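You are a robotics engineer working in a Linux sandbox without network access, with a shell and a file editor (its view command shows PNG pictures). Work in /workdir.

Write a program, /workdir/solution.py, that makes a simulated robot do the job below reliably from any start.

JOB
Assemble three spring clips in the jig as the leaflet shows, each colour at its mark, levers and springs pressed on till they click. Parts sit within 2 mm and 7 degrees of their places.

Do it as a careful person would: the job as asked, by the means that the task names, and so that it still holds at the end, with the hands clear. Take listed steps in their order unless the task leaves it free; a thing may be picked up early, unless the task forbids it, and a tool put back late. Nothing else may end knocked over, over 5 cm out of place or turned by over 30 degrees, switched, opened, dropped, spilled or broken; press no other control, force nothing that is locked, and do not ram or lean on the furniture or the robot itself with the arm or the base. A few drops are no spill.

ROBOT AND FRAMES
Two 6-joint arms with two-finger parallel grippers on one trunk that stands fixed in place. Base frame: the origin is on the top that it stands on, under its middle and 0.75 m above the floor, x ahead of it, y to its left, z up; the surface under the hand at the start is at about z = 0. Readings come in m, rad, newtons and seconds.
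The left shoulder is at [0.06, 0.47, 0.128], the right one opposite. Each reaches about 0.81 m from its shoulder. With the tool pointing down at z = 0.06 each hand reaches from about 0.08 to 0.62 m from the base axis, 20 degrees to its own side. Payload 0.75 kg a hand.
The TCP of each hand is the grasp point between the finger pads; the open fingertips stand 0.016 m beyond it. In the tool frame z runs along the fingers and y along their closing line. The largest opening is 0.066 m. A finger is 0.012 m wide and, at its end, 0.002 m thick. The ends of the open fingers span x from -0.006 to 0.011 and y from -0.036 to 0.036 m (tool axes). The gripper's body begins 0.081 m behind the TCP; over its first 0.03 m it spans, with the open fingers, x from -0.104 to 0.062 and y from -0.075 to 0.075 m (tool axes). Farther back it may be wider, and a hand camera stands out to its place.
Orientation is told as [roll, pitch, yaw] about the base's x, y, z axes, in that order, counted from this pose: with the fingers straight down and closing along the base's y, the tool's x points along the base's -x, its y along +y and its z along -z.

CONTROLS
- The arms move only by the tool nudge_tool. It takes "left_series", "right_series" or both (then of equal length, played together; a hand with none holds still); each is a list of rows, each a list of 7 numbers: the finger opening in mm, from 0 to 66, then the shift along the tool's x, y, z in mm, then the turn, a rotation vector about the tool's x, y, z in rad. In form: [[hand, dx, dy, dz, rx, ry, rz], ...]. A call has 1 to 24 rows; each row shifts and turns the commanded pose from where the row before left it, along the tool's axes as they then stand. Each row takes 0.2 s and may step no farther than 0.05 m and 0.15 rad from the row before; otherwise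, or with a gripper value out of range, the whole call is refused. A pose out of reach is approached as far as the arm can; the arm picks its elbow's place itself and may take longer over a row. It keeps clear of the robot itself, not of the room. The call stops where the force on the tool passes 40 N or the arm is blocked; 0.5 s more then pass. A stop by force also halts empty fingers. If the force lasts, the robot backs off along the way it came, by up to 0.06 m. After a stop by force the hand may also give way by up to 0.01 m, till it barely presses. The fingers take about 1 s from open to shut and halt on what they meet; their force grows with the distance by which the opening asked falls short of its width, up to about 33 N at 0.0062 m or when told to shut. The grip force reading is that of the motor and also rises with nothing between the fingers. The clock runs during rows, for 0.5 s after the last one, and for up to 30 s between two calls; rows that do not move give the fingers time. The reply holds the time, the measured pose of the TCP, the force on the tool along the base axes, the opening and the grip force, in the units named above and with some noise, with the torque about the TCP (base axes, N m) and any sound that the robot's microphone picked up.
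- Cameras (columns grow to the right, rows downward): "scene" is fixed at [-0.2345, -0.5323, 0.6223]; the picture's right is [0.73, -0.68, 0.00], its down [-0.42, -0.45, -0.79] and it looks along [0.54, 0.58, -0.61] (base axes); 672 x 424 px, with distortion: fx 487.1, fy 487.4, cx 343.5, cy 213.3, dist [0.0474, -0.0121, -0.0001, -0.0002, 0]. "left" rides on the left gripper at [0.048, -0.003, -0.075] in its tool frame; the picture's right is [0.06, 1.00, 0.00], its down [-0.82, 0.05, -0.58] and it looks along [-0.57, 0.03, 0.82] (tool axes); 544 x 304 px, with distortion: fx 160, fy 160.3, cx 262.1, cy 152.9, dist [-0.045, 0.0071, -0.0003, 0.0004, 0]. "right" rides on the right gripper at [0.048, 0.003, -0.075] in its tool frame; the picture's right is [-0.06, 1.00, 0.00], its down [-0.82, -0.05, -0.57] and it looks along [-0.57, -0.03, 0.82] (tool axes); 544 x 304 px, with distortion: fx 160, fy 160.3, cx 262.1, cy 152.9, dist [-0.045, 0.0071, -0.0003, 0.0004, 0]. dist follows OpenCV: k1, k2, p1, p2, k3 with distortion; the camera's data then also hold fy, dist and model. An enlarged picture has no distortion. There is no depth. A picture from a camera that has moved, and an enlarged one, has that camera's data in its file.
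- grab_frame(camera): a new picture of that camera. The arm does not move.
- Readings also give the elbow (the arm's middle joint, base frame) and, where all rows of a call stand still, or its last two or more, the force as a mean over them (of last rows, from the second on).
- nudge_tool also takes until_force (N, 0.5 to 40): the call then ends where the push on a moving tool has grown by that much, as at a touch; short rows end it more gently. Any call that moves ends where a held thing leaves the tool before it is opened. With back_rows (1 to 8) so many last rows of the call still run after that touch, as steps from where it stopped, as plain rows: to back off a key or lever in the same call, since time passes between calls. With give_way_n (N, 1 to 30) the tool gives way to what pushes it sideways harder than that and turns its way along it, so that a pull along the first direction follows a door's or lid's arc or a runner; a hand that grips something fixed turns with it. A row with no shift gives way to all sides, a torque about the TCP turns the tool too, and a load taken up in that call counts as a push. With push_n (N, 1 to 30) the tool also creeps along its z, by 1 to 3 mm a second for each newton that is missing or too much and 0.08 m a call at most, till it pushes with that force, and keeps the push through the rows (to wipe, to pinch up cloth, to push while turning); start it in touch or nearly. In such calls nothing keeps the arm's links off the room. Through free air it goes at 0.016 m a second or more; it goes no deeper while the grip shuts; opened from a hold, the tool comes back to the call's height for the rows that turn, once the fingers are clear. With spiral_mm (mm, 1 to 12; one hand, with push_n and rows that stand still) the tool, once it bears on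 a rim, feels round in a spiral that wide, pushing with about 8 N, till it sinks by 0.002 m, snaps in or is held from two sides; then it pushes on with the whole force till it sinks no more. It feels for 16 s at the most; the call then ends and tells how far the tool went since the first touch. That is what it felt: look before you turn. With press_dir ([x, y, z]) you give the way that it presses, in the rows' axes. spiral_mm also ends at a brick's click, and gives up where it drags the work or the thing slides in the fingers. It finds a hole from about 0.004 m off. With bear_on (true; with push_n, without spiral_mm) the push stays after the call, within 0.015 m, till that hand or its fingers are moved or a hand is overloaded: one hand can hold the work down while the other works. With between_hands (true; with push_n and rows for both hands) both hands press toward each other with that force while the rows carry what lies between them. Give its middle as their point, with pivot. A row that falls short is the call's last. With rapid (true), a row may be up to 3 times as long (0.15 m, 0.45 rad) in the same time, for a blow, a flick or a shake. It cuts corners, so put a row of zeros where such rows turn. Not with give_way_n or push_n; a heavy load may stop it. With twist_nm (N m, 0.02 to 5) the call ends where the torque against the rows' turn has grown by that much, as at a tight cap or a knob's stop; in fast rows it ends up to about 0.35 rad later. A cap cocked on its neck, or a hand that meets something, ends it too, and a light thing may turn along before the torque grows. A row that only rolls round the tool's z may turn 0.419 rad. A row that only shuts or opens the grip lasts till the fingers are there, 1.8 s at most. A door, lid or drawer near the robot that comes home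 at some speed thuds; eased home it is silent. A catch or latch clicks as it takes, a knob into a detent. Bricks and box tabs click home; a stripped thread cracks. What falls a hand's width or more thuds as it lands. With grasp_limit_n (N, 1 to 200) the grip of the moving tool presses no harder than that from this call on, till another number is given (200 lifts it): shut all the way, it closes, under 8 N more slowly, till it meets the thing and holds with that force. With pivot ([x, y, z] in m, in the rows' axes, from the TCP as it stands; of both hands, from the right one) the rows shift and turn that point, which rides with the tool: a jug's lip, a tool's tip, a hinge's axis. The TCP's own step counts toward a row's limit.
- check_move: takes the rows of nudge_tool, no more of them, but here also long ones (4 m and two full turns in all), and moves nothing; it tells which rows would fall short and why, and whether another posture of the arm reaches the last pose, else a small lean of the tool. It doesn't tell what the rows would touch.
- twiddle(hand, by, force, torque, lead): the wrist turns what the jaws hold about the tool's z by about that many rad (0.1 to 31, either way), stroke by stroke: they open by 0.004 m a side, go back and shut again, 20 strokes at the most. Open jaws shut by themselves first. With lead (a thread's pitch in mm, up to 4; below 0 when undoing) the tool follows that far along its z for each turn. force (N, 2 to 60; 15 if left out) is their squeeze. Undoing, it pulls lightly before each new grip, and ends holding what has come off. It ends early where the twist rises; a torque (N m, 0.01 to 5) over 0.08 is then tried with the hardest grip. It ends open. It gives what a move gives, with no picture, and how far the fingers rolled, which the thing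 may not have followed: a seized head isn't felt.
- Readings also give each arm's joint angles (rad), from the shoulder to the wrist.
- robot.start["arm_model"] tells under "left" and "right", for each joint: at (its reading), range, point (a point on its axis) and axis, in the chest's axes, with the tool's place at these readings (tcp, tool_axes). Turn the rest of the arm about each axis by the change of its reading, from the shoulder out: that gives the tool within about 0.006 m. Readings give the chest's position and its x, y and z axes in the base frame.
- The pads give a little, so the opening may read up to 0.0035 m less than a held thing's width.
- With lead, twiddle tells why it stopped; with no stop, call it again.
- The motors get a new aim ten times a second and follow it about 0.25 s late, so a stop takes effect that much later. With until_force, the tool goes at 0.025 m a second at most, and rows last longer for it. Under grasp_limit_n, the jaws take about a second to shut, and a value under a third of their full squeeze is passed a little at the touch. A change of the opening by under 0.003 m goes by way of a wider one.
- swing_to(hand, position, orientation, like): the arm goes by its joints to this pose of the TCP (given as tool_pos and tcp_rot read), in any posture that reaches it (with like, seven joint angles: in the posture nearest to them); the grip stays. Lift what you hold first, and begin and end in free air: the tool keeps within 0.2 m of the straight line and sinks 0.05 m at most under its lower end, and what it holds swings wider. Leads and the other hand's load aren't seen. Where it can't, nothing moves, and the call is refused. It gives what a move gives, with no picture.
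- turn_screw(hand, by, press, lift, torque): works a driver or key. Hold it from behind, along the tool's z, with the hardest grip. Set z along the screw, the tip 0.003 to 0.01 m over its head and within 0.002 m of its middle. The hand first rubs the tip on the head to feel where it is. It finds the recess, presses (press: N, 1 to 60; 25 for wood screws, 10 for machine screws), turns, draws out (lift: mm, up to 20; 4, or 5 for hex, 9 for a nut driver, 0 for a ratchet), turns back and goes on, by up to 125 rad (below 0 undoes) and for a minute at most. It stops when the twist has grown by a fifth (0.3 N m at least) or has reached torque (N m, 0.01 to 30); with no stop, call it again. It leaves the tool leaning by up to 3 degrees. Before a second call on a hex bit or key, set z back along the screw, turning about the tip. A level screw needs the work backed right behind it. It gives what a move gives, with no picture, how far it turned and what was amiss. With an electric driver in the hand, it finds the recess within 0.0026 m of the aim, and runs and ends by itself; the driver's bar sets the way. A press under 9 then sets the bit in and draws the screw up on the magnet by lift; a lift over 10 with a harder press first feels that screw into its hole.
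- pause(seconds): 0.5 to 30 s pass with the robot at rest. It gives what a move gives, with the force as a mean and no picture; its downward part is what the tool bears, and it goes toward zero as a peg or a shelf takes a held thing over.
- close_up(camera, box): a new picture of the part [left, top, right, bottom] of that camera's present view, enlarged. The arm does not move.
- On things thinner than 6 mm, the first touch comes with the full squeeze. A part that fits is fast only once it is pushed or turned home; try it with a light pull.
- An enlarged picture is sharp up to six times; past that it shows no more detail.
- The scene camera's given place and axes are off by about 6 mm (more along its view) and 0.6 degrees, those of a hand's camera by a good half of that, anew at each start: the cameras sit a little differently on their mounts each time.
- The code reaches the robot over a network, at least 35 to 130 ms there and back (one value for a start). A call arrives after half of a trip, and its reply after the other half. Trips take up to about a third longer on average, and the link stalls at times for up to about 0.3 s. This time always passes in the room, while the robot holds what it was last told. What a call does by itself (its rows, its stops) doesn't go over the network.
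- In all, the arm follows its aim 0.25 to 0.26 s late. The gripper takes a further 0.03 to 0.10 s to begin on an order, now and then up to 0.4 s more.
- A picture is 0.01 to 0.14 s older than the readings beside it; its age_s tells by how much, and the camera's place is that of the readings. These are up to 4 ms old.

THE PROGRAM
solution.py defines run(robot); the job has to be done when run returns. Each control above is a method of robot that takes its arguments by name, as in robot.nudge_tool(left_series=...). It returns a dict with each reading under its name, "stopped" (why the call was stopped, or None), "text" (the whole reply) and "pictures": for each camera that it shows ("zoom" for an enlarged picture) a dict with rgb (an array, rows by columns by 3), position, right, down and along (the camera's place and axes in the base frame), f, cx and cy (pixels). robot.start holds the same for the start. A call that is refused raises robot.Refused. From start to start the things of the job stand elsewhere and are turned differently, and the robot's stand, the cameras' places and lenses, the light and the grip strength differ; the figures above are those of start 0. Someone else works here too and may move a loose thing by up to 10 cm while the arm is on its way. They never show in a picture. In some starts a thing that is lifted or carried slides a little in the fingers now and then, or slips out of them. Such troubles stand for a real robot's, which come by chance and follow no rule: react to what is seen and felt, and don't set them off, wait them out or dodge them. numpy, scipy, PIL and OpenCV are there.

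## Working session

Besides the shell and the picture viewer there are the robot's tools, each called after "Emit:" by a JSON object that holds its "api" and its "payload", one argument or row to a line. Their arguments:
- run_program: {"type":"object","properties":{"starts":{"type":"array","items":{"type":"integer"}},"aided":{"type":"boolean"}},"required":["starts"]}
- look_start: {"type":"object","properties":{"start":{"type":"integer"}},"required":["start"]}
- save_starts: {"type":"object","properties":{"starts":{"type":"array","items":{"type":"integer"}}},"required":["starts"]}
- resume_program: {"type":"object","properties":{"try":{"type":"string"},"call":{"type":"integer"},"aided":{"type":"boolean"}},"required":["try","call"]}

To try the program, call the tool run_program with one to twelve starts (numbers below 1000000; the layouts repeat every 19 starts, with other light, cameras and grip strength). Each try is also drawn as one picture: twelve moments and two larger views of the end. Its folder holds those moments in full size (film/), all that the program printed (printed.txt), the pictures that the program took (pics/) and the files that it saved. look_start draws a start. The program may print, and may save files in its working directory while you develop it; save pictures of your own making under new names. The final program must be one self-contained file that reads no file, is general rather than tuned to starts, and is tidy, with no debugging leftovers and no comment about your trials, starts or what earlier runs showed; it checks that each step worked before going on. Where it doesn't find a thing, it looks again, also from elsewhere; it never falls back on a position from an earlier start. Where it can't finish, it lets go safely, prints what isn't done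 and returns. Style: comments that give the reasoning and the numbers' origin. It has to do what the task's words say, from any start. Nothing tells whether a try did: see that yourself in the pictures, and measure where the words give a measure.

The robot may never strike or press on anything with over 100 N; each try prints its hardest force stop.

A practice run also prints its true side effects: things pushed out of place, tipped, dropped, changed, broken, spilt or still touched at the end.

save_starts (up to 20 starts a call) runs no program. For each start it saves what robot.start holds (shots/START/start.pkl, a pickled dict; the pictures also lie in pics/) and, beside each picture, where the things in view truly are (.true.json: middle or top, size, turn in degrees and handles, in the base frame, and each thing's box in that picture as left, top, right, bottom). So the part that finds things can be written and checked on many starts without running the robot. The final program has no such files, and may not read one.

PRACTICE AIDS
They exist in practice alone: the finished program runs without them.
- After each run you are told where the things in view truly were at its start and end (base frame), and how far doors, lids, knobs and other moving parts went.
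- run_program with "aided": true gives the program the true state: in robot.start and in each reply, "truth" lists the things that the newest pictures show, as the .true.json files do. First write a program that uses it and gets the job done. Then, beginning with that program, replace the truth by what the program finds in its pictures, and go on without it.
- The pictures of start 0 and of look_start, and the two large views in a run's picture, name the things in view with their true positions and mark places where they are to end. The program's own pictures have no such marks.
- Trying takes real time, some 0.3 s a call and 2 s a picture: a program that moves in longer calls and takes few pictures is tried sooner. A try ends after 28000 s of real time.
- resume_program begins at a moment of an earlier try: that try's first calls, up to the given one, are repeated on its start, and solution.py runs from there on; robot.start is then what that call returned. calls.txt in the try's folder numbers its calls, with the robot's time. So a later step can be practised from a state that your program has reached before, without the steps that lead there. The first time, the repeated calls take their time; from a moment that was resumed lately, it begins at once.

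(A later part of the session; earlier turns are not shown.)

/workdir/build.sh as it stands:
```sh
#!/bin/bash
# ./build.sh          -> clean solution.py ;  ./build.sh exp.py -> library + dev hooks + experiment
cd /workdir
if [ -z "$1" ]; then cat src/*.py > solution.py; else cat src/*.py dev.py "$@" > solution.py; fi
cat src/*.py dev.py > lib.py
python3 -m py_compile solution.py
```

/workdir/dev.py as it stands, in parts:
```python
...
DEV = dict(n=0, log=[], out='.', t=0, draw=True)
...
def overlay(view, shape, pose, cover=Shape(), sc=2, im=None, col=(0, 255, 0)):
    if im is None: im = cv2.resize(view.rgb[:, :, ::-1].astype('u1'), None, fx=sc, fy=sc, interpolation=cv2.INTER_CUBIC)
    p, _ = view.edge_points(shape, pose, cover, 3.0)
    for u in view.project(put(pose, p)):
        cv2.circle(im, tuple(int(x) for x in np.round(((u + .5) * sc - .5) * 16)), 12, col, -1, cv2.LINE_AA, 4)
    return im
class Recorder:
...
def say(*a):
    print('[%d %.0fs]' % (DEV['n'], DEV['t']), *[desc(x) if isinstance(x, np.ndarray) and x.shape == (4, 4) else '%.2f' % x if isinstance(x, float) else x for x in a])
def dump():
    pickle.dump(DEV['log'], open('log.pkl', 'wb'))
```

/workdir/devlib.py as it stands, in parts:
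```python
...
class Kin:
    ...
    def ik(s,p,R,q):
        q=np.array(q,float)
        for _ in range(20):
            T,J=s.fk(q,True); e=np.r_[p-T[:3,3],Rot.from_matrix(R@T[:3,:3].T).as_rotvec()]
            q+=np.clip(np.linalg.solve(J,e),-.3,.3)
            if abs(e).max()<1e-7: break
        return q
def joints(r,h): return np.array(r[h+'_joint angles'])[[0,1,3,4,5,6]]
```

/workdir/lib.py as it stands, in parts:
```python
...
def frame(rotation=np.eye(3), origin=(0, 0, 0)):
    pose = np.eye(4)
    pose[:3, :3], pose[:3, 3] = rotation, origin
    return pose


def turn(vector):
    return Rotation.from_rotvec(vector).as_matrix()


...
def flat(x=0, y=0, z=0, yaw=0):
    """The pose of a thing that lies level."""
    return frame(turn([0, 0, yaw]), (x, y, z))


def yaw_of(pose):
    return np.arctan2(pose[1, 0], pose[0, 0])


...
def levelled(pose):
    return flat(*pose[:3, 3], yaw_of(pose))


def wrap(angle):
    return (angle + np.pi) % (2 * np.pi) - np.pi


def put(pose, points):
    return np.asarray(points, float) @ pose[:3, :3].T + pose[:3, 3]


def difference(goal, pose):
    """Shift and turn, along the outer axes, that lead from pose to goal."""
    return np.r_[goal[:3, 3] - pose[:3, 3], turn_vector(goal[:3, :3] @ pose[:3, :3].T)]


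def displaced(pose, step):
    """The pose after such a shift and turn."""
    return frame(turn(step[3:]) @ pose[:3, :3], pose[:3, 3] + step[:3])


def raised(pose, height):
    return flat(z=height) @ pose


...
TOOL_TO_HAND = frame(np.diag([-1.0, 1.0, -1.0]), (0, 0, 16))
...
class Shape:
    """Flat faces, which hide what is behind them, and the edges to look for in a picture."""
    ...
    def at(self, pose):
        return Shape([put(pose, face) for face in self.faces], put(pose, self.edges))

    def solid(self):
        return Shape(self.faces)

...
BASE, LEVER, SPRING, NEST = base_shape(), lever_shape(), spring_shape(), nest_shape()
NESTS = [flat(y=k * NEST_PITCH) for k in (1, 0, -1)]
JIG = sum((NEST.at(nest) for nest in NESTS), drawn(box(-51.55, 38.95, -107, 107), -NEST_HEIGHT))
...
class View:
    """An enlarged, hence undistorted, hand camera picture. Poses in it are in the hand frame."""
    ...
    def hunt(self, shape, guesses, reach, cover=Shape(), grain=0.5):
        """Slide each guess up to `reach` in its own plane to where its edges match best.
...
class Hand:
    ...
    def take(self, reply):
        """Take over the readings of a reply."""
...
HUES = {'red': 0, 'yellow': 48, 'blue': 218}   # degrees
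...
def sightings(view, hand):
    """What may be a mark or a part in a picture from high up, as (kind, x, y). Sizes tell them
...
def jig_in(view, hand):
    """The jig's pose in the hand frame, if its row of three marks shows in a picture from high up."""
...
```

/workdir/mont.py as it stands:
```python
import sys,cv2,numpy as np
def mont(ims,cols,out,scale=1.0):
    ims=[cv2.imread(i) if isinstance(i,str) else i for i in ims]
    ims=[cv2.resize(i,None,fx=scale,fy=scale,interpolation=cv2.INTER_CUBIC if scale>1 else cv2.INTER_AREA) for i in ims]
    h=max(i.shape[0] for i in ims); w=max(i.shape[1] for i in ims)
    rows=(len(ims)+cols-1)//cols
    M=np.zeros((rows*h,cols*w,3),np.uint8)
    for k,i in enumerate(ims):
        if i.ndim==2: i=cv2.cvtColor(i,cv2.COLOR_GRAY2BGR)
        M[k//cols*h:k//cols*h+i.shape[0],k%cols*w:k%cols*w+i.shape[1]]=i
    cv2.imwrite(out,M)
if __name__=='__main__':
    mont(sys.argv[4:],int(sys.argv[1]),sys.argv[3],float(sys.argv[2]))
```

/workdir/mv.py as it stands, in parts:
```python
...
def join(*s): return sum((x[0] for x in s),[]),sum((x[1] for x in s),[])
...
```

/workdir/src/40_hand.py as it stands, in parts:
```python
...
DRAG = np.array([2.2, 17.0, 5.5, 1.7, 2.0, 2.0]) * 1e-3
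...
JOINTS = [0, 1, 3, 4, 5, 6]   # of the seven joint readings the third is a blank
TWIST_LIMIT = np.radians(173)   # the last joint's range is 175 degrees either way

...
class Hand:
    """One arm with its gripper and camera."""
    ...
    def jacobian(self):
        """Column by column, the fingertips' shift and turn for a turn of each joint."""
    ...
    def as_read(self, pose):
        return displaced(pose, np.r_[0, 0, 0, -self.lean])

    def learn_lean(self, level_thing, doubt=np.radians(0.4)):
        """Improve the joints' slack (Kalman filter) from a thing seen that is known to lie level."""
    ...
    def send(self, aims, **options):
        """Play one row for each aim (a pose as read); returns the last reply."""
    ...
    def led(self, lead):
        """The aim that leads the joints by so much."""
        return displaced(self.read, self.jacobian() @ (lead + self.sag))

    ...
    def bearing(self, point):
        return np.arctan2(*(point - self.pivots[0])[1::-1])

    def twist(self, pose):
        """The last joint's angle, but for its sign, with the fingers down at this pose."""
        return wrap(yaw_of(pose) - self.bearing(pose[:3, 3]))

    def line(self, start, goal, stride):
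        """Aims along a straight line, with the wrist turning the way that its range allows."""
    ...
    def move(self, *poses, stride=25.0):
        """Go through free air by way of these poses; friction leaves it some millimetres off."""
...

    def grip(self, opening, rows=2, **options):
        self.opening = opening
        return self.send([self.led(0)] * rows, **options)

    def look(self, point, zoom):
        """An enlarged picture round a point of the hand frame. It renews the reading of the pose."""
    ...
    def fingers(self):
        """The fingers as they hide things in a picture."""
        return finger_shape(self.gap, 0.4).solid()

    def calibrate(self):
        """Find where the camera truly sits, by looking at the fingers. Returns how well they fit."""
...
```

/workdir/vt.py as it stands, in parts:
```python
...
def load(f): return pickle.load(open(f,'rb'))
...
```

```bash
cd /workdir
python3 - <<'E'
s=open('src/40_hand.py').read()
s=s.replace('''    def twist(self, pose):''','''    def stretch(self, pose):
        """From the shoulder to the wrist, which is 216 mm behind the fingertips."""
        return norm(put(pose, (0, 0, 216)) - self.pivots[1])

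    def leaning(self, pose):
        """The pose, leant towards the shoulder about the fingertips as far as the reach asks."""
        axis = turn([0, 0, self.bearing(pose[:3, 3])]) @ [0, -0.02, 0]
        for _ in range(45):
            if self.stretch(self.as_read(pose)) > REACH:
                pose = displaced(pose, np.r_[0, 0, 0, axis])
        return pose

    def twist(self, pose):''')
s=s.replace('''TWIST_LIMIT =''','''REACH = 594.0   # the arm's two links add up to 606 mm; nearly straight it steers badly
TWIST_LIMIT =''')
s=s.replace('''    def grip(self''','''    def arc(self):
        """The way that the fingertips go for each mm down when the shoulder alone turns."""
        way = self.jacobian()[:3, 1]
        return way / -way[2]

    def sink(self, depth, **options):
        """Lower by the shoulder alone: the other joints keep stuck, so the way is known."""
        lead = np.zeros(6)
        lead[1] = DRAG[1] + depth / abs(self.jacobian()[2, 1])
        aims = self.line(self.aim, self.led(lead), 2.5)
        return self.send(aims + aims[-1:], **options)

    def grip(self''')
open('src/40_hand.py','w').write(s)
E
cat > src/60_job.py <<'E'
# ------------------------------------------------------------------------------------------ job

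class Part:
    def __init__(self, name, shape, width, grasp, seat, entry, turns):
        self.name, self.shape, self.width = name, shape, width
        self.grasp = grasp   # the hand's pose in the part's frame
        self.seat = seat     # the part's pose in the nest's frame
        self.entry = entry   # how far above its seat it first meets what guides it
        self.turns = turns   # turns about z that leave it looking the same


BASE_PART = Part('base', BASE, 22.4, flat(x=-5.5, z=-1.5), flat(), 4.7, [0])
LEVER_PARTS = {colour: Part(colour, LEVER, 28.0, flat(x=-2, z=-1), flat(x=-4.3, z=5.4), 5.9, [0])
               for colour in HUES}
SPRING_PART = Part('spring', SPRING, 13.0, flat(z=5), flat(x=-12.8, z=-0.3), 9.3, [0, np.pi])
TRAVEL = 75.0   # height of the fingertips on the way


class Job:
    def __init__(self, robot):
        self.hands = [Hand(robot, side) for side in ('left', 'right')]
        self.seen = []
        self.jig = {}
        self.fitted = [[], [], []]

    def spot(self, hand, x, y, z, pitch=0.0):
        outward = np.sign(hand.pivots[0, 1])
        return hand.leaning(frame(turn([0, -pitch, 0]), (x, outward * y, z)))

    def park(self, hand):
        self.travel(hand, self.spot(hand, 220, 280, 225))

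    def travel(self, hand, goal):
        """Up, over and down."""
        start = hand.pose
        height = max(TRAVEL, min(start[2, 3], goal[2, 3]))
        way = [hand.leaning(raised(pose, height - pose[2, 3])) for pose in (start, goal)
               if pose[2, 3] < height]
        return hand.move(*way, goal)

    def survey(self, hand):
        hand.opening = 66
        for x, y, pitch in ((170, 120, 0), (290, 150, 0), (370, 170, 0.3)):
            self.travel(hand, self.spot(hand, x, y, 230, pitch))
            view = hand.look((-48, 0, -300), 2)
            if hand not in self.jig:
                jig, quality = jig_in(view, hand)
                if quality > 0.55:
                    hand.learn_lean(jig)
                    self.jig[hand] = hand.pose @ jig
            self.seen += sightings(view, hand)

    def assembly(self):
        return sum((part.shape.at(pose) for nest in self.fitted for part, pose in nest), JIG)

    def see(self, view, shape, guesses, reach, spread, cover):
        """Best fit among the likeliest places that a hunt turns up."""
        return max((view.fit(shape, guess, spread, cover)
                    for guess in view.hunt(shape, guesses, reach, cover)[:4]),
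                   key=lambda result: result[1])

    def find(self, hand, part, place):
        hand.opening = 66
        self.travel(hand, hand.leaning(flat(*place, 105)))
        view = hand.look(put(inv(hand.pose), (*place, 10)), 3.5)
        guesses = [inv(hand.pose) @ flat(*place, z, yaw) for z in (2, 15)
                   for yaw in np.arange(0, 2 * np.pi / len(part.turns), np.radians(10))]
        pose, quality = self.see(view, part.shape, guesses, 30, (5, 5, 8, 0.03, 0.03, 0.2), hand.fingers())
        return levelled(hand.pose @ pose) if quality > 0.45 else None

    def refind(self, hand, part, pose, reach):
        view = hand.look(put(inv(hand.pose), put(pose, (0, 0, 3))), 4)
        guesses = [inv(hand.pose) @ pose @ flat(z=z, yaw=yaw)
                   for z in (0, -reach / 2, reach / 2) for yaw in (0, -0.08, 0.08)]
        tilt = 0.005 if part is SPRING_PART else 0.03
        seen, quality = self.see(view, part.shape, guesses, reach, (3, 3, 4, tilt, tilt, 0.1), hand.fingers())
        if quality < 0.45:
            return None
        if part is not SPRING_PART:
            hand.learn_lean(seen)
        return levelled(hand.pose @ seen)

    def pick(self, hand, part, pose):
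        pose = min((pose @ flat(yaw=a) for a in part.turns), key=lambda p: abs(wrap(yaw_of(p))))
        hand.opening = part.width + 13
        self.travel(hand, raised(pose @ part.grasp, 25))
        pose = self.refind(hand, part, pose, 12)
        hand.settle(pose @ part.grasp, 1.0, 1.0)
        pose = self.refind(hand, part, pose, 4)
        hand.settle(pose @ part.grasp, 0.5, 0.5)
        held = inv(hand.pose) @ pose
        hand.grip(0, rows=5)
        hand.move(raised(hand.pose, 30))
        return held

    def align(self, hand, part, k, held):
        seat = NESTS[k] @ part.seat
        self.travel(hand, raised(self.jig[hand] @ seat @ inv(held), part.entry + 18))
        reach = 14
        for attempt in range(7):
            view = hand.look(put(held, (0, 0, -3)), 3)
            if attempt == 0:
                held, quality = self.see(view, part.shape, [held], 6, (2, 1, 2, 0.1, 0.05, 0.1), hand.fingers())
            else:
                held, quality = view.fit(part.shape, held, (2, 1, 2, 0.1, 0.05, 0.1), hand.fingers(), radii=(4, 3, 2, 2))
            cover = hand.fingers() + part.shape.at(held).solid()
            guess = inv(hand.pose) @ self.jig[hand]
            if attempt == 0:
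                guess = view.hunt(NEST, [guess @ NESTS[k]], reach, cover)[0] @ inv(NESTS[k])
            jig, quality = view.fit(self.assembly(), guess, (4, 4, 4, 0.03, 0.03, 0.05), cover)
            hand.learn_lean(jig)
            self.jig[hand] = hand.pose @ jig
            goal = raised(self.jig[hand] @ seat @ inv(held), part.entry - 0.7)
            goal = flat(*-2.4 * hand.arc()) @ goal
            miss = difference(goal, hand.pose)
            say('miss', miss * [1, 1, 1, 57, 57, 57], 'part in seat', inv(jig @ seat) @ held)
            if norm(miss[:2]) < 0.25 and abs(miss[2]) < 0.7:
                return held
            hand.settle(goal if attempt else raised(goal, 2), 0.15 if attempt else 0.8, 0.5 if attempt else 1.5)
        return held


E
cat >> dev.py <<'E'
def hook():
    fit0, see0, settle0 = View.fit, Job.see, Hand.settle
    state = dict(quiet=0)
    def show(view, shape, pose, q, cover):
        name = {id(BASE): 'base', id(LEVER): 'lever', id(SPRING): 'spring'}.get(id(shape), 'jig' if len(shape.edges) > 100 else 'other')
        say('  fit', name, float(q), pose)
        if DEV['draw']:
            view.dbg = overlay(view, shape, pose, cover, im=getattr(view, 'dbg', None), col=(0, 255, 0) if name == 'jig' else (255, 0, 255))
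            cv2.imwrite('%s/o%03d.jpg' % (DEV['out'], DEV['n']), view.dbg)
    def fit(self, shape, guess, spread, cover=Shape(), **k):
        r = fit0(self, shape, guess, spread, cover, **k)
        if not state['quiet']: show(self, shape, *r, cover)
        return r
    def see(self, view, shape, guesses, reach, spread, cover):
        state['quiet'] = 1; r = see0(self, view, shape, guesses, reach, spread, cover); state['quiet'] = 0
        show(view, shape, *r, cover); return r
    def settle(self, pose, a, b):
        n, t = DEV['n'], DEV['t']; d0 = difference(pose, self.pose); r = settle0(self, pose, a, b)
        say('  settle', r, DEV['n'] - n, 'calls %.0fs' % (DEV['t'] - t), d0[:3].round(1), '->', (difference(pose, self.pose) * [1, 1, 1, 1e3, 1e3, 1e3]).round(2), 'sag', (self.sag * 1e3).round(0))
        return r
    View.fit, Job.see, Hand.settle = fit, see, settle
class Replay:
    def __init__(s, f): s.log = pickle.load(open(f, 'rb')); s.start = s.log[0][2]; s.i = 0; s.Refused = KeyError
    def __getattr__(s, n):
        def call(**k):
            s.i += 1; assert s.log[s.i][0] == n, (s.i, n); return s.log[s.i][2]
        return call
E
cat > exp.py <<'E'
def run(robot):
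    robot=Recorder(robot); hook()
    try:
        J=Job(robot); L,R=J.hands
        for H in J.hands: J.park(H)
        for H in J.hands:
            H.calibrate(); J.survey(H); J.park(H)
        for H in J.hands:
            if H not in J.jig: J.jig[H]=list(J.jig.values())[0]
        say(J.jig[L]); say([(k,round(x),round(y)) for k,x,y in J.seen if k!='mark'])
        place=min((np.array(p) for k,*p in J.seen if k=='base'),key=lambda p:p[1])
        pose=J.find(L,BASE_PART,place); say('found',pose)
        held=J.pick(L,BASE_PART,pose); say('held',held,L.gap)
        held=J.align(L,BASE_PART,0,held)
        z=L.pose; r=L.sink(BASE_PART.entry+1.7+1.5); say('sunk',difference(L.pose,z),L.force)
        L.grip(30,rows=3); L.move(raised(L.pose,30))
        v=L.look(put(inv(L.pose)@J.jig[L]@NESTS[0],(0,0,0)),3)
        b,q=v.fit(BASE,inv(L.pose)@J.jig[L]@NESTS[0],(3,3,3,.05,.05,.05),L.fingers())
        j,q=v.fit(JIG,inv(L.pose)@J.jig[L],(3,3,3,.05,.05,.05),L.fingers()+BASE.at(b).solid())
        say('base in nest',inv(j@NESTS[0])@b)
    finally: dump()
E
./build.sh exp.py
```

```text
(no output)
```

Emit:
{"api": "run_program", "payload": {
  "starts": [18]
}}

```text
start 18: the program ran to its end; ended at 246 s after 134 calls; force stops 0; side effects: none; picture: runs/012_start18/film.png
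truly, at the start (base frame, m): large clip base middle [0.321, 0.198, 0.021], turned 10.0 degrees; large clip base middle [0.327, 0.15, 0.021], turned -175.0 degrees; large clip base middle [0.339, 0.103, 0.021], turned 6.0 degrees; red clip lever middle [0.187, -0.271, 0.017], turned -14.0 degrees; large clip spring middle [0.185, 0.315, 0.006], turned 73.0 degrees; yellow clip lever middle [0.165, -0.316, 0.017], turned -8.0 degrees; large clip spring middle [0.386, -0.049, 0.006], turned 135.0 degrees; blue clip lever middle [0.187, -0.222, 0.017], turned 171.0 degrees; large clip spring middle [0.367, -0.099, 0.006], turned -98.0 degrees; ribbed parts board middle [0.329, 0.15, 0.008], turned -82.0 degrees; leaflet middle [0.53, -0.071, 0.133], turned -93.0 degrees; thick black washer middle [0.41, 0.463, 0.016], turned -90.0 degrees; brass thumb nut middle [0.245, 0.45, 0.009], turned 90.0 degrees; ribbed parts board middle [0.179, -0.27, 0.008], turned -101.0 degrees; brass thumb nut middle [0.18, 0.45, 0.009], turned 90.0 degrees; copper sprue bush middle [0.41, 0.515, 0.019], turned -90.0 degrees
truly, at the end (base frame, m): large clip base middle [0.321, 0.198, 0.021], turned 9.0 degrees; large clip base middle [0.326, 0.15, 0.021], turned -176.0 degrees; large clip base middle [0.231, 0.062, 0.026], turned 0.0 degrees; red clip lever middle [0.187, -0.271, 0.017], turned -14.0 degrees; yellow clip lever middle [0.165, -0.316, 0.017], turned -8.0 degrees; large clip spring middle [0.386, -0.049, 0.006], turned 135.0 degrees; blue clip lever middle [0.187, -0.222, 0.017], turned 171.0 degrees; large clip spring middle [0.367, -0.099, 0.006], turned -98.0 degrees; ribbed parts board middle [0.329, 0.15, 0.008], turned -83.0 degrees; ribbed parts board middle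 [0.179, -0.27, 0.008], turned -101.0 degrees; leaflet middle [0.53, -0.071, 0.133], turned -93.0 degrees; brass thumb nut middle [0.245, 0.45, 0.009], turned 90.0 degrees; thick black washer middle [0.41, 0.463, 0.016], turned -90.0 degrees
10s [ -3.2   2.4 -21.1] -> [-0.94 -0.23  0.14 -0.54  5.81 -5.5 ] sag [ -2. -10.   4.   4.  -3.  -3.]
[46 66s]   fit base 0.89 (5.40 -0.06 1.67 | 0.1 0.4 -0.3)
[46 66s]   fit jig 0.80 (3.41 -61.99 -6.67 | -0.0 0.9 -0.7)
[46 66s] miss [-0.893 -0.413 -1.945 -0.156  0.431 -0.448] part in seat (1.07 -0.06 8.39 | 0.2 -0.4 0.4)
[54 83s]   settle True 8 calls 17s [-0.9 -0.4 -1.9] -> [-0.47 -0.54 -0.19  2.28  8.48 -1.6 ] sag [ -2. -10.  -2.   6.   1.  -5.]
[55 83s]   fit base 0.88 (5.40 -0.06 1.68 | 0.1 0.4 -0.3)
[55 83s]   fit jig 0.78 (4.15 -62.39 -5.08 | 0.3 0.9 -0.4)
[55 83s] miss [-0.542 -0.872 -0.042  0.112  0.477 -0.126] part in seat (0.72 0.37 6.49 | -0.1 -0.5 0.1)
[66 105s]   settle True 11 calls 22s [-0.5 -0.9 -0. ] -> [-0.02 -0.13 -0.16 -1.43  0.71  2.34] sag [ -1. -10.  -2.   7.   3.  -5.]
[67 105s]   fit base 0.89 (5.40 -0.06 1.67 | 0.1 0.4 -0.2)
[67 105s]   fit jig 0.78 (5.38 -61.64 -5.32 | 0.1 0.4 -0.1)
[67 105s] miss [ 0.305 -0.139 -0.521 -0.054 -0.015  0.172] part in seat (-0.10 -0.41 6.92 | 0.1 0.0 -0.2)
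[74 119s]   settle True 7 calls 14s [ 0.3 -0.1 -0.5] -> [ 0.4  -1.2  -0.77 -7.87  0.5   0.68] sag [ -0. -10.  -2.   7.   3.  -5.]
[75 119s]   fit base 0.85 (5.39 -0.05 1.69 | 0.2 0.4 -0.2)
[75 119s]   fit jig 0.76 (5.35 -62.83 -5.03 | -0.3 0.4 -0.2)
[75 119s] miss [ 0.419 -1.285 -0.699 -0.511 -0.026  0.01 ] part in seat (-0.22 0.74 7.10 | 0.5 0.0 -0.0)
[105 191s]   settle False 30 calls 72s [ 0.4 -1.3 -0.7] -> [ 0.11  0.16 -0.35  2.07 -1.95  0.41] sag [ -0. -10.  -2.   8.  -2.  -2.]
[106 191s]   fit base 0.89 (5.41 -0.04 1.65 | 0.1 0.4 -0.1)
[106 191s]   fit jig 0.76 (5.19 -61.43 -5.40 | 0.3 0.4 -0.2)
[106 191s] miss [ 0.261  0.069 -0.345  0.226 -0.02  -0.102] part in seat (-0.05 -0.58 6.74 | -0.2 0.0 0.1)
[116 213s]   settle True 10 calls 22s [ 0.3  0.1 -0.3] -> [ 0.11  0.23  0.07  2.82  0.71 -3.45] sag [ -2. -10.  -2.   8.  -2.  -6.]
[117 213s]   fit base 0.89 (5.42 -0.04 1.64 | 0.1 0.4 -0.1)
[117 213s]   fit jig 0.78 (5.20 -61.79 -5.04 | 0.2 0.4 -0.3)
[117 213s] miss [ 0.343 -0.285 -0.042  0.097  0.052 -0.176] part in seat (-0.13 -0.23 6.45 | -0.1 -0.1 0.2)
[130 242s]   settle True 13 calls 29s [ 0.3 -0.3 -0. ] -> [-0.01 -0.02 -0.54  6.01 -3.95 -0.55] sag [ -1. -10.  -2.   7.  -1.  -4.]
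[131 244s] sunk [-0.128  0.845 -4.695  0.009  0.002  0.001] [-0.4  0.1  4.3]
[134 246s]   fit base 0.79 (7.68 -5.73 -16.78 | -1.9 -0.9 0.1)
[134 246s]   fit jig 0.85 (7.75 -68.06 -14.07 | -1.7 -0.4 0.1)
[134 246s] base in nest (0.06 0.38 -0.85 | -0.2 -0.5 -0.1)
```

```bash
cd /workdir && head -30 runs/012_start18/printed.txt | cut -c1-260; ls runs/012_start18/*.jpg; cd runs/012_start18; python3 ../../mont.py 3 0.6 ../../v/a.png $(ls o*.jpg | sed -n '2p;3p;4p;5p;6p;7p;8p;$p'); cd ../..
```

```text
[4 6s]   fit other 0.86 (-2.21 -3.26 1.47 | -0.1 0.1 -0.1)
[4 6s]   fit other 0.86 (-2.21 -3.26 1.47 | -0.1 0.1 -0.1)
[4 6s]   fit other 0.86 (-2.21 -3.26 1.46 | -0.1 0.1 -0.1)
[6 8s]   fit jig 0.85 (83.68 -110.97 -212.03 | 2.9 -2.7 0.3)
[6 8s]   fit jig 0.20 (4.70 -111.95 -213.48 | -2.9 -2.2 -179.5)
[13 17s]   fit other 0.90 (2.51 -1.50 -3.07 | -0.0 0.1 0.3)
[13 17s]   fit other 0.90 (2.51 -1.50 -3.07 | 0.0 0.1 0.3)
[13 17s]   fit other 0.90 (2.51 -1.50 -3.07 | 0.0 0.1 0.3)
[15 19s]   fit jig 0.84 (88.10 122.04 -209.35 | -1.5 -4.2 -1.4)
[15 19s]   fit jig 0.18 (8.88 124.33 -211.12 | 2.1 -1.0 178.3)
[20 26s] (242.58 -0.07 20.27 | 0.0 -0.1 -0.1)
[20 26s] [('spring', 197, 310), ('spring', 312, 97), ('yellow', 412, 455), ('base', 334, 200), ('base', 340, 150), ('base', 352, 101), ('spring', 200, 312), ('spring', 376, -95), ('base', 358, 97), ('red', 195, -269), ('yellow', 172, -314), ('blue', 196, -219)
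[22 29s]   fit base 0.95 (-8.94 5.01 -95.97 | 0.0 -0.4 4.7)
[22 29s] found (348.53 103.38 12.31 | 0.0 0.0 5.4)
[24 30s]   fit base 0.86 (1.92 4.55 -30.11 | 0.0 -0.7 -0.9)
[33 48s]   settle True 9 calls 17s [ -4.1   4.2 -31.6] -> [-0.25  0.31  0.56  4.62  4.35 -7.81] sag [-2. -9.  6.  3. -4. -1.]
[34 48s]   fit base 0.82 (5.38 0.12 2.21 | 0.3 0.5 -0.4)
[36 51s]   settle True 2 calls 3s [-0.1  0.2  0.7] -> [-0.11 -0.23  0.2   2.41  5.19 -6.32] sag [-2. -9.  6.  3. -5. -1.]
[38 54s] held (5.38 -0.25 1.67 | 0.2 0.3 -0.4) 21.90
[40 56s]   fit base 0.92 (5.45 -0.07 1.58 | 0.0 0.3 -0.3)
[40 56s]   fit jig 0.90 (1.04 -59.29 -28.12 | 0.2 0.2 -0.9)
[40 56s] miss [ -3.173   2.365 -23.138   0.157  -0.086  -0.581] part in seat (3.36 -2.63 29.54 | -0.2 0.1 0.6)
[45 66s]   settle True 5 calls 10s [ -3.2   2.4 -21.1] -> [-0.94 -0.23  0.14 -0.54  5.81 -5.5 ] sag [ -2. -10.   4.   4.  -3.  -3.]
[46 66s]   fit base 0.89 (5.40 -0.06 1.67 | 0.1 0.4 -0.3)
[46 66s]   fit jig 0.80 (3.41 -61.99 -6.67 | -0.0 0.9 -0.7)
[46 66s] miss [-0.893 -0.413 -1.945 -0.156  0.431 -0.448] part in seat (1.07 -0.06 8.39 | 0.2 -0.4 0.4)
[54 83s]   settle True 8 calls 17s [-0.9 -0.4 -1.9] -> [-0.47 -0.54 -0.19  2.28  8.48 -1.6 ] sag [ -2. -10.  -2.   6.   1.  -5.]
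[55 83s]   fit base 0.88 (5.40 -0.06 1.68 | 0.1 0.4 -0.3)
[55 83s]   fit jig 0.78 (4.15 -62.39 -5.08 | 0.3 0.9 -0.4)
[55 83s] miss [-0.542 -0.872 -0.042  0.112  0.477 -0.126] part in seat (0.72 0.37 6.49 | -0.1 -0.5 0.1)
runs/012_start18/o004.jpg
runs/012_start18/o006.jpg
runs/012_start18/o013.jpg
runs/012_start18/o015.jpg
runs/012_start18/o022.jpg
runs/012_start18/o024.jpg
runs/012_start18/o034.jpg
runs/012_start18/o040.jpg
runs/012_start18/o046.jpg
runs/012_start18/o055.jpg
runs/012_start18/o067.jpg
runs/012_start18/o075.jpg
runs/012_start18/o106.jpg
runs/012_start18/o117.jpg
runs/012_start18/o134.jpg
```

View /workdir/v/a.png

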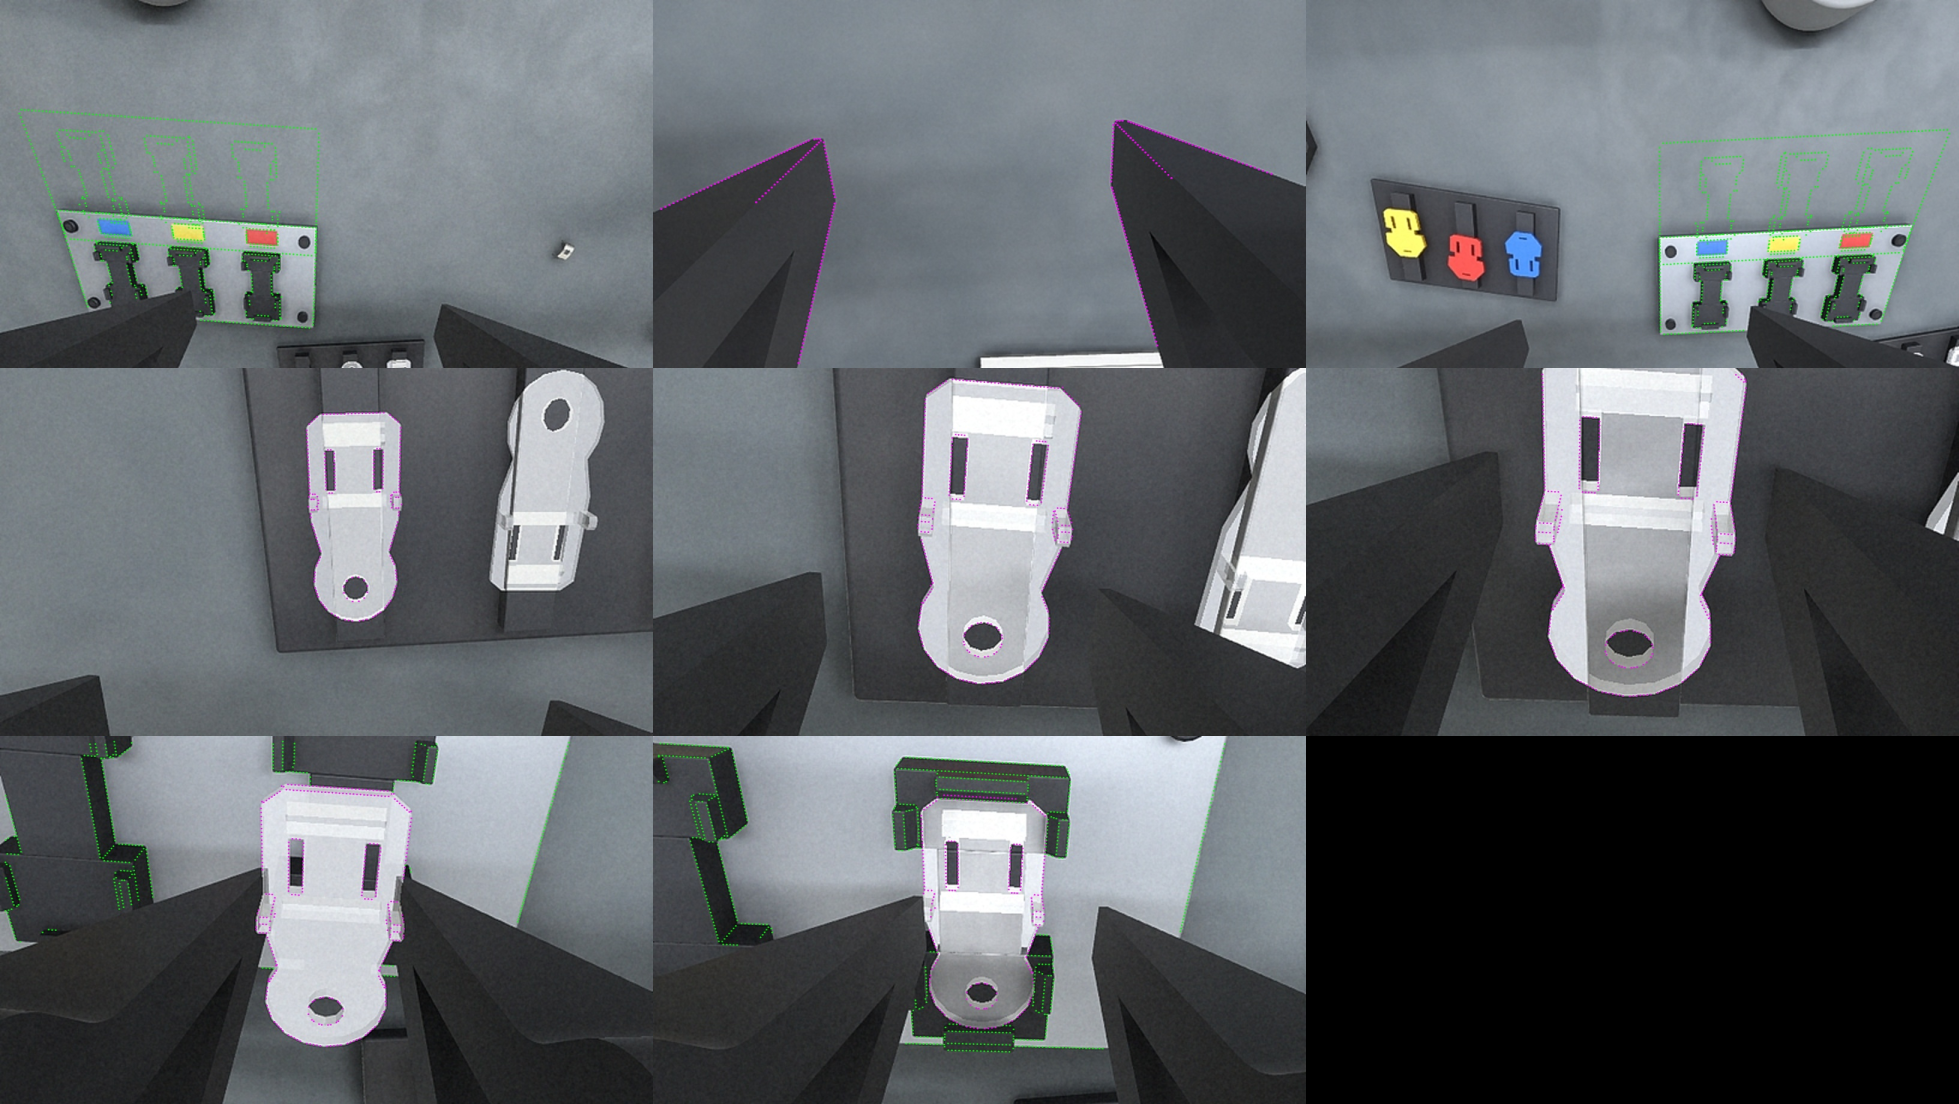

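```bash
cd /workdir
cat > an6.py <<'E'
from lib import *
import sys
log=pickle.load(open(sys.argv[1]+'/log.pkl','rb')); side=sys.argv[2]; a,b=int(sys.argv[3]),int(sys.argv[4])
class R: start=log[0][2]
H=Hand(R(),side); aim=H.aim
f=lambda v:' '.join('%5.1f'%x for x in v)
for i,(n,kw,r) in enumerate(log):
    if n=='nudge_tool' and side+'_series' in kw:
        rows=kw[side+'_series']
        for w in rows: aim=aim@inv(TOOL_TO_HAND)@frame(turn(w[4:]),w[1:4])@TOOL_TO_HAND
        before=H.read; H.take(r); J=H.jacobian()
        if a<=i<=b: print(i,len(rows),'lead',f(1e3*np.linalg.solve(J,difference(aim,before))),'| mv',f(1e3*np.linalg.solve(J,difference(H.read,before))),'| xyz',f(difference(H.read,before)[:3]))
E
python3 an6.py runs/012_start18 left 56 105
```

```text
56 9 lead   0.5   2.6  -5.7  10.9  -2.2  -7.0 | mv  -0.4   0.6  -2.5   1.0  -3.0   0.0 | xyz   0.5  -1.4   0.4
57 2 lead  -1.7  11.5 -12.5  16.1  15.0 -15.4 | mv  -0.2   1.3  -3.5   4.8   9.7  -9.7 | xyz  -1.1   0.7   0.3
58 9 lead  -2.2   3.4  -1.7   9.7  -0.8  -2.7 | mv   0.5   2.3  -2.4   0.7   1.5   1.1 | xyz  -0.2  -0.4  -0.4
59 9 lead  -4.3  -5.2  -0.1   4.2   2.5  -3.1 | mv  -3.0   0.1  -0.8  -0.8   2.4  -1.7 | xyz   1.3   0.8   0.2
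60 2 lead  -0.9  -9.6  -2.2  12.5  -2.1  -4.6 | mv  -0.6   0.2  -0.7   2.1   1.3  -1.6 | xyz  -0.1   0.0   0.1
61 9 lead   1.7   3.4  -2.1  10.8  -1.5  -3.5 | mv   1.7  -0.0   1.5   0.8  -3.3   0.5 | xyz  -0.8  -0.5  -0.4
62 9 lead   0.2  -6.0  -1.0   9.9   2.5  -3.1 | mv   1.3   0.3  -0.4  -0.8   2.0   0.7 | xyz  -0.5   0.1   0.0
63 9 lead  -3.5  -0.6  -3.5   5.0   1.3  -2.6 | mv  -1.1   0.5  -1.2   0.1   0.8   0.9 | xyz   0.5   0.0   0.1
64 9 lead   0.8  -2.0  -1.9  10.4   1.3  -3.5 | mv   0.5  -0.4   1.1  -0.0  -0.6   0.6 | xyz  -0.3   0.1  -0.1
65 9 lead  -1.7  -0.5  -3.6   7.8   1.1  -3.6 | mv   0.1   0.4  -0.3  -0.0  -0.1   0.1 | xyz   0.0  -0.1  -0.1
66 1 lead  -0.9  -9.6  -2.2   7.3   2.6  -4.6 | mv  -0.3  -0.2   0.3  -0.0  -0.1  -0.3 | xyz   0.1   0.1   0.0
68 9 lead  -3.5   3.1  -3.9   6.1  -0.0  -4.9 | mv  -2.8  -0.1  -0.6  -0.0   0.5  -2.8 | xyz   1.2   0.4   0.2
69 2 lead   4.3  -9.6  -2.2   7.3  -1.5   1.1 | mv   2.0   0.3  -0.5  -2.0  -0.3   4.9 | xyz  -0.4  -0.4   0.0
70 9 lead   2.5   0.1  -0.4  10.8  -0.8  -5.0 | mv   1.4   0.9  -0.7   0.0  -0.1   1.4 | xyz  -0.5  -0.4  -0.2
71 9 lead   0.5  -7.1   0.6   9.0   2.5  -5.1 | mv   0.2  -0.1   0.2   0.0  -0.1   0.2 | xyz  -0.1   0.0   0.0
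72 9 lead  -0.5  -6.3   0.3   8.0   2.5  -5.1 | mv  -0.2  -0.7   0.8  -0.0  -0.1  -0.2 | xyz   0.0   0.2   0.1
73 9 lead   0.3  -0.1  -1.4   8.8   1.7  -5.1 | mv   0.3   1.0  -1.2  -0.8   2.1   0.6 | xyz   0.0   0.1  -0.1
74 1 lead  -0.1  -9.6  -2.3   7.3   2.6  -4.9 | mv   0.2  -1.0   0.3   0.1   6.0  -1.0 | xyz  -0.5   1.2   0.4
76 2 lead  -0.2 -10.6   7.8  12.1 -11.1  -8.9 | mv  -0.2   0.0   1.7   1.0  -4.7  -3.5 | xyz   0.0  -0.5  -0.5
77 9 lead  -1.4   1.6  -6.7   8.0  -3.4  -2.9 | mv  -1.5   0.4   0.0   0.5  -4.6  -1.6 | xyz   0.8  -0.7  -0.2
78 9 lead   2.5 -18.4   0.8  10.8   0.6  -2.7 | mv   0.5  -2.3   3.2   3.9  -1.6   0.7 | xyz  -1.2   0.2   0.1
79 9 lead  -2.7  -1.8  -5.1   3.1   1.3  -3.8 | mv  -0.4   0.6  -1.8  -7.0   0.7   0.9 | xyz   1.6   0.1   0.3
80 9 lead   2.4  -6.2   0.1  11.7  -2.4  -3.0 | mv   0.9  -0.0   0.4   0.0  -0.3   0.9 | xyz  -0.4  -0.1  -0.1
81 9 lead   2.5  -6.8  -0.7  11.7  -1.0  -2.8 | mv   2.7  -0.8   0.5   0.1   0.4   2.7 | xyz  -1.2  -0.3   0.2
82 9 lead  -2.7   3.4  -3.3   4.7   1.3  -3.0 | mv  -0.3   0.1   0.5  -0.0  -0.7  -0.2 | xyz   0.1   0.1  -0.2
83 9 lead  -2.8   0.1  -3.6   4.7   1.4  -2.8 | mv  -0.2   0.3  -0.1  -0.0  -0.2  -0.2 | xyz   0.1   0.0  -0.1
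84 9 lead  -2.7  -3.6  -3.0   4.7   1.2  -2.9 | mv   0.2   0.1  -1.2  -0.7   3.0   0.4 | xyz   0.0   0.2   0.3
85 9 lead  -2.7   3.4  -4.2   4.7  -3.4  -2.9 | mv  -2.0  -0.1   0.5   0.7  -2.4  -2.3 | xyz   0.8  -0.0  -0.1
86 9 lead   2.4  -2.0  -1.8  11.7  -2.0  -2.8 | mv   1.9   1.3  -2.9   1.4   4.3   1.1 | xyz  -1.0  -0.4   0.2
87 9 lead  -2.7   3.4  -2.7   4.7  -3.2  -2.9 | mv  -1.4  -0.7   0.8   0.8  -2.0  -1.7 | xyz   0.5  -0.0   0.1
88 9 lead  -2.7   3.1  -0.7   6.2  -4.1  -2.9 | mv   0.2  -0.1   0.2  -1.0  -0.5   0.7 | xyz   0.1  -0.0   0.0
89 9 lead  -2.5   2.4  -0.4   8.6  -3.9  -3.0 | mv  -0.3   0.6  -0.7  -0.0   0.0  -0.3 | xyz   0.2  -0.1  -0.1
90 9 lead  -1.0  -3.7   1.1  10.2  -3.3  -2.9 | mv   0.2   0.6  -0.9   0.0   0.4   0.1 | xyz   0.0  -0.2   0.0
91 9 lead  -1.7  -6.2   2.3   9.5  -2.0  -2.9 | mv  -0.3  -0.3   1.6   0.8  -3.0   1.5 | xyz  -0.0  -0.1  -0.3
92 9 lead  -2.0 -10.0   2.3   8.6   2.5  -3.9 | mv  -0.4  -0.5   3.0  -0.1  -2.6  -0.2 | xyz   0.0   0.5  -0.6
93 9 lead   0.1 -22.6   0.1  10.1   1.2  -3.9 | mv   0.4  -1.0  -0.2   0.3   3.4   0.2 | xyz  -0.4   0.4   0.5
94 9 lead  -2.3  -0.5  -4.6   7.6  -3.4  -3.9 | mv  -0.1   0.1  -0.9   0.8  -1.0  -0.6 | xyz   0.1  -0.5   0.2
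95 9 lead  -2.8  -4.4  -0.5   5.8  -1.9  -3.9 | mv  -2.7   0.4   0.8   1.3  -2.0  -4.2 | xyz   0.9   0.3  -0.4
96 9 lead   2.4 -18.1   1.1  11.7  -2.7  -1.3 | mv   0.2  -1.5   0.4   4.0   0.4   0.3 | xyz  -0.9  -0.2   0.5
97 9 lead  -1.8  -0.5  -1.0   4.7  -2.0  -2.1 | mv  -0.1   0.1  -0.9   0.0   0.8  -0.2 | xyz   0.1  -0.1   0.2
98 9 lead  -1.3   2.3  -0.1   5.3  -2.2  -2.1 | mv  -0.4  -0.1   1.0  -0.0  -0.9  -0.3 | xyz   0.1   0.2  -0.2
99 9 lead   0.4  -0.3  -1.1   7.0  -2.1  -2.1 | mv   0.2  -0.1   0.2   0.0  -0.1   0.2 | xyz  -0.1   0.0   0.0
100 9 lead  -0.5   0.5  -1.4   6.0  -2.2  -2.1 | mv  -0.0   0.2   0.1  -0.0  -0.3   0.0 | xyz   0.0   0.0  -0.1
101 9 lead  -0.5  -2.2  -1.4   6.0  -1.9  -2.1 | mv  -0.1   0.2  -0.8   0.0   0.5  -0.2 | xyz   0.1  -0.1   0.1
102 9 lead   0.1  -2.1  -0.3   6.6  -1.8  -2.1 | mv   0.2  -0.1   0.2   0.0  -0.1   0.2 | xyz  -0.1   0.0   0.0
103 9 lead  -0.9  -1.3  -0.7   5.7  -1.9  -2.1 | mv   0.1   0.4  -0.3  -0.4   0.8   0.3 | xyz   0.0   0.1  -0.1
104 9 lead  -0.5  -2.4  -1.4   6.2  -2.2  -2.1 | mv  -0.0  -0.0   0.0   0.0   0.0  -0.0 | xyz   0.0   0.0   0.0
105 9 lead  -0.5  -2.4  -1.4   6.2  -2.2  -2.1 | mv   0.2  -0.1   0.2   0.0  -0.1   0.2 | xyz  -0.1   0.0   0.0
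```

```bash
cd /workdir && cat > an6.py <<'E'
from lib import *
import sys
from devlib import Kin
def trace(path,side):
    log=pickle.load(open(path+'/log.pkl','rb'))
    class R: start=log[0][2]
    H=Hand(R(),side); aim=H.aim; K=Kin(R.start,side); out=[]
    def fk(q):
        T,J=K.fk(q,True); T=T.copy(); T[:3,3]*=1e3; return T@TOOL_TO_HAND
    def fuse():
        q=H.joints.copy(); T,J=K.fk(q,True); e=H.read@inv(TOOL_TO_HAND)
        return q+np.linalg.pinv(J[:3])@(e[:3,3]/1e3-T[:3,3]),difference(H.read,fk(q))
    q,_=fuse(); t=0
    for i,(n,kw,r) in enumerate(log):
        if n=='nudge_tool' and side+'_series' in kw:
            rows=kw[side+'_series']
            for w in rows: aim=aim@inv(TOOL_TO_HAND)@frame(turn(w[4:]),w[1:4])@TOOL_TO_HAND
            H.take(r); q1,e=fuse(); A=aim@inv(TOOL_TO_HAND); qa=K.ik(A[:3,3]/1e3,A[:3,:3],q1)
            out.append((i,len(rows),qa-q,q1-q,e,q1,qa)); q=q1
    return out
if __name__=='__main__':
    f=lambda v:' '.join('%5.1f'%x for x in v)
    for i,n,lead,mv,e,q,qa in trace(sys.argv[1],sys.argv[2]):
        if int(sys.argv[3])<=i<=int(sys.argv[4]): print(i,n,'lead',f(lead*1e3),'| mv',f(mv*1e3),'| fk',f(e*[1,1,1,1e3,1e3,1e3]))
E
python3 an6.py runs/012_start18 left 76 105
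```

```text
76 2 lead   0.1 -10.3   7.4  11.4 -10.6  -9.3 | mv   0.5   0.1   1.6  -0.6  -4.6  -3.0 | fk   0.4   0.6   0.1   1.0   0.8   0.9
77 9 lead  -1.8   1.7  -6.9   8.9  -3.1  -3.7 | mv  -1.4   0.7  -0.6   0.3  -3.7  -2.0 | fk   0.1   0.2  -0.1  -0.3   0.8   0.9
78 9 lead   2.0 -18.4   0.9  11.9   0.1  -3.0 | mv  -0.2  -1.5   1.9   5.9   0.2   0.0 | fk   0.3   0.2   0.1  -1.2  -1.5   0.0
79 9 lead  -2.4  -2.8  -3.4   2.3  -1.0  -3.4 | mv   0.4   0.1  -0.8  -8.9  -0.6   2.0 | fk   0.3  -0.3   0.3  -2.2   0.0   0.3
80 9 lead   2.0  -6.5   0.7  12.7  -3.4  -3.8 | mv   0.1  -0.4   0.9   2.1  -1.2   0.0 | fk   0.1   0.2   0.3   0.3  -1.0  -0.5
81 9 lead   2.9  -6.8  -0.7  10.7  -1.2  -2.6 | mv   2.7  -0.7   0.4   0.3   0.6   1.0 | fk  -0.3   0.2   0.5   0.4  -0.9   0.5
82 9 lead  -2.3   3.3  -3.1   3.5   1.1  -1.1 | mv  -0.2   0.0   0.7  -0.1  -0.9  -0.0 | fk   0.1  -0.4   0.8  -1.5  -1.7   0.5
83 9 lead  -2.3   0.2  -3.6   3.6   1.4  -1.2 | mv  -0.2   0.6  -0.7  -0.0   0.7   0.0 | fk  -0.1   0.3   0.2   0.4  -0.9   0.5
84 9 lead  -2.3  -4.0  -2.4   3.6   0.3  -1.5 | mv  -0.1  -0.4  -0.4  -0.1   1.9  -0.0 | fk   0.0   0.1   0.5   0.5  -1.6   0.5
85 9 lead  -2.0   3.5  -4.3   2.9  -3.2  -1.0 | mv  -1.7   0.6  -0.7   0.1  -0.7  -0.0 | fk   0.0  -0.3   0.4  -1.5  -1.6  -1.7
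86 9 lead   2.9  -2.5  -0.8  10.5  -3.4  -3.3 | mv   2.7   0.1  -1.0  -0.5   1.7   0.0 | fk   0.4   0.5   0.0   1.5   0.7   2.4
87 9 lead  -3.0   3.9  -3.6   5.5  -1.9  -2.3 | mv  -1.2   0.0  -0.4   0.3  -0.3  -0.0 | fk   0.1   0.2   0.1  -0.5   0.8   0.3
88 9 lead  -3.2   2.9  -0.5   7.4  -4.5  -3.9 | mv  -0.2   0.0  -0.1  -0.1  -0.1  -0.0 | fk   0.2   0.1   0.1  -0.6  -0.2   0.3
89 9 lead  -2.6   2.0   0.2   8.9  -4.8  -3.3 | mv  -0.3   0.5  -0.5  -0.1  -0.2  -0.0 | fk   0.5  -0.0   0.5  -1.5  -0.5   0.3
90 9 lead  -1.2  -4.0   1.5  10.6  -3.9  -3.6 | mv   0.1   0.2  -0.3   0.1  -0.5   0.0 | fk   0.3   0.3   0.2   0.4   0.1   0.3
91 9 lead  -1.9  -6.0   2.0   9.8  -1.6  -3.5 | mv  -0.3  -0.4   1.8   0.9  -3.3   0.0 | fk   0.3   0.7   0.2   1.6   0.3   2.1
92 9 lead  -2.0  -9.7   1.8   8.8   3.1  -2.9 | mv  -0.4   0.3   1.7  -0.1  -0.7  -0.0 | fk   0.5   0.6  -0.3   0.6  -0.0   2.1
93 9 lead  -0.0 -22.8   0.5  10.3   0.1  -3.1 | mv   0.5  -1.6   0.9   0.1   1.9  -0.0 | fk   0.5   0.0   0.7  -1.1  -0.5   2.0
94 9 lead  -2.5  -0.4  -4.8   8.0  -3.1  -3.0 | mv   0.1  -0.3  -0.2   0.0  -2.0  -0.0 | fk   0.5  -0.1   0.9  -1.2   0.2   2.1
95 9 lead  -3.2  -3.8  -1.4   7.0  -0.6  -3.5 | mv  -2.4   1.0  -0.2   0.6  -0.6  -1.0 | fk  -0.3  -0.5   0.5  -2.2   1.2  -2.0
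96 9 lead   1.7 -18.0   0.8  13.5  -2.8  -4.1 | mv  -0.5  -1.6   0.5   5.8   0.2   0.0 | fk  -0.1  -0.2   0.2  -0.3   0.0  -2.9
97 9 lead  -1.8  -0.4  -1.1   4.7  -1.8  -4.7 | mv  -0.1   0.1  -0.9  -0.0   0.8   0.0 | fk  -0.3   0.4  -0.1   1.5   0.8  -2.9
98 9 lead  -1.3   2.3  -0.2   5.3  -2.0  -4.9 | mv  -0.3  -0.1   0.9  -0.2  -0.7  -0.0 | fk   0.1  -0.1   0.2  -0.3   0.0  -2.9
99 9 lead   0.4  -0.3  -1.1   7.1  -2.1  -5.1 | mv   0.2  -0.0   0.1   0.1   0.1   0.0 | fk  -0.0  -0.1   0.2  -0.3   0.0  -2.9
100 9 lead  -0.6   0.5  -1.4   6.1  -2.3  -5.0 | mv  -0.0   0.2  -0.0   0.0  -0.1  -0.0 | fk  -0.0  -0.1   0.1  -0.3   0.0  -2.9
101 9 lead  -0.6  -2.3  -1.2   6.1  -2.2  -4.9 | mv  -0.1   0.3  -0.9  -0.0   0.7   0.0 | fk  -0.2   0.5  -0.3   1.5   0.8  -2.9
102 9 lead   0.0  -2.3  -0.0   6.7  -2.3  -5.1 | mv   0.2  -0.1   0.1   0.1   0.1   0.0 | fk  -0.3   0.5  -0.3   1.5   0.8  -2.9
103 9 lead  -0.9  -1.5  -0.3   5.7  -2.5  -4.9 | mv  -0.1   0.3  -0.2  -0.0   0.6   0.0 | fk  -0.2   0.4   0.5   0.7   0.0  -2.8
104 9 lead  -0.4  -2.5  -1.1   5.9  -2.6  -4.6 | mv   0.0   0.0   0.0   0.0   0.0   0.0 | fk  -0.2   0.4   0.5   0.7   0.0  -2.8
105 9 lead  -0.4  -2.5  -1.1   5.9  -2.6  -4.6 | mv   0.2  -0.0   0.1   0.1   0.1   0.0 | fk  -0.3   0.4   0.5   0.7   0.0  -2.8
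```

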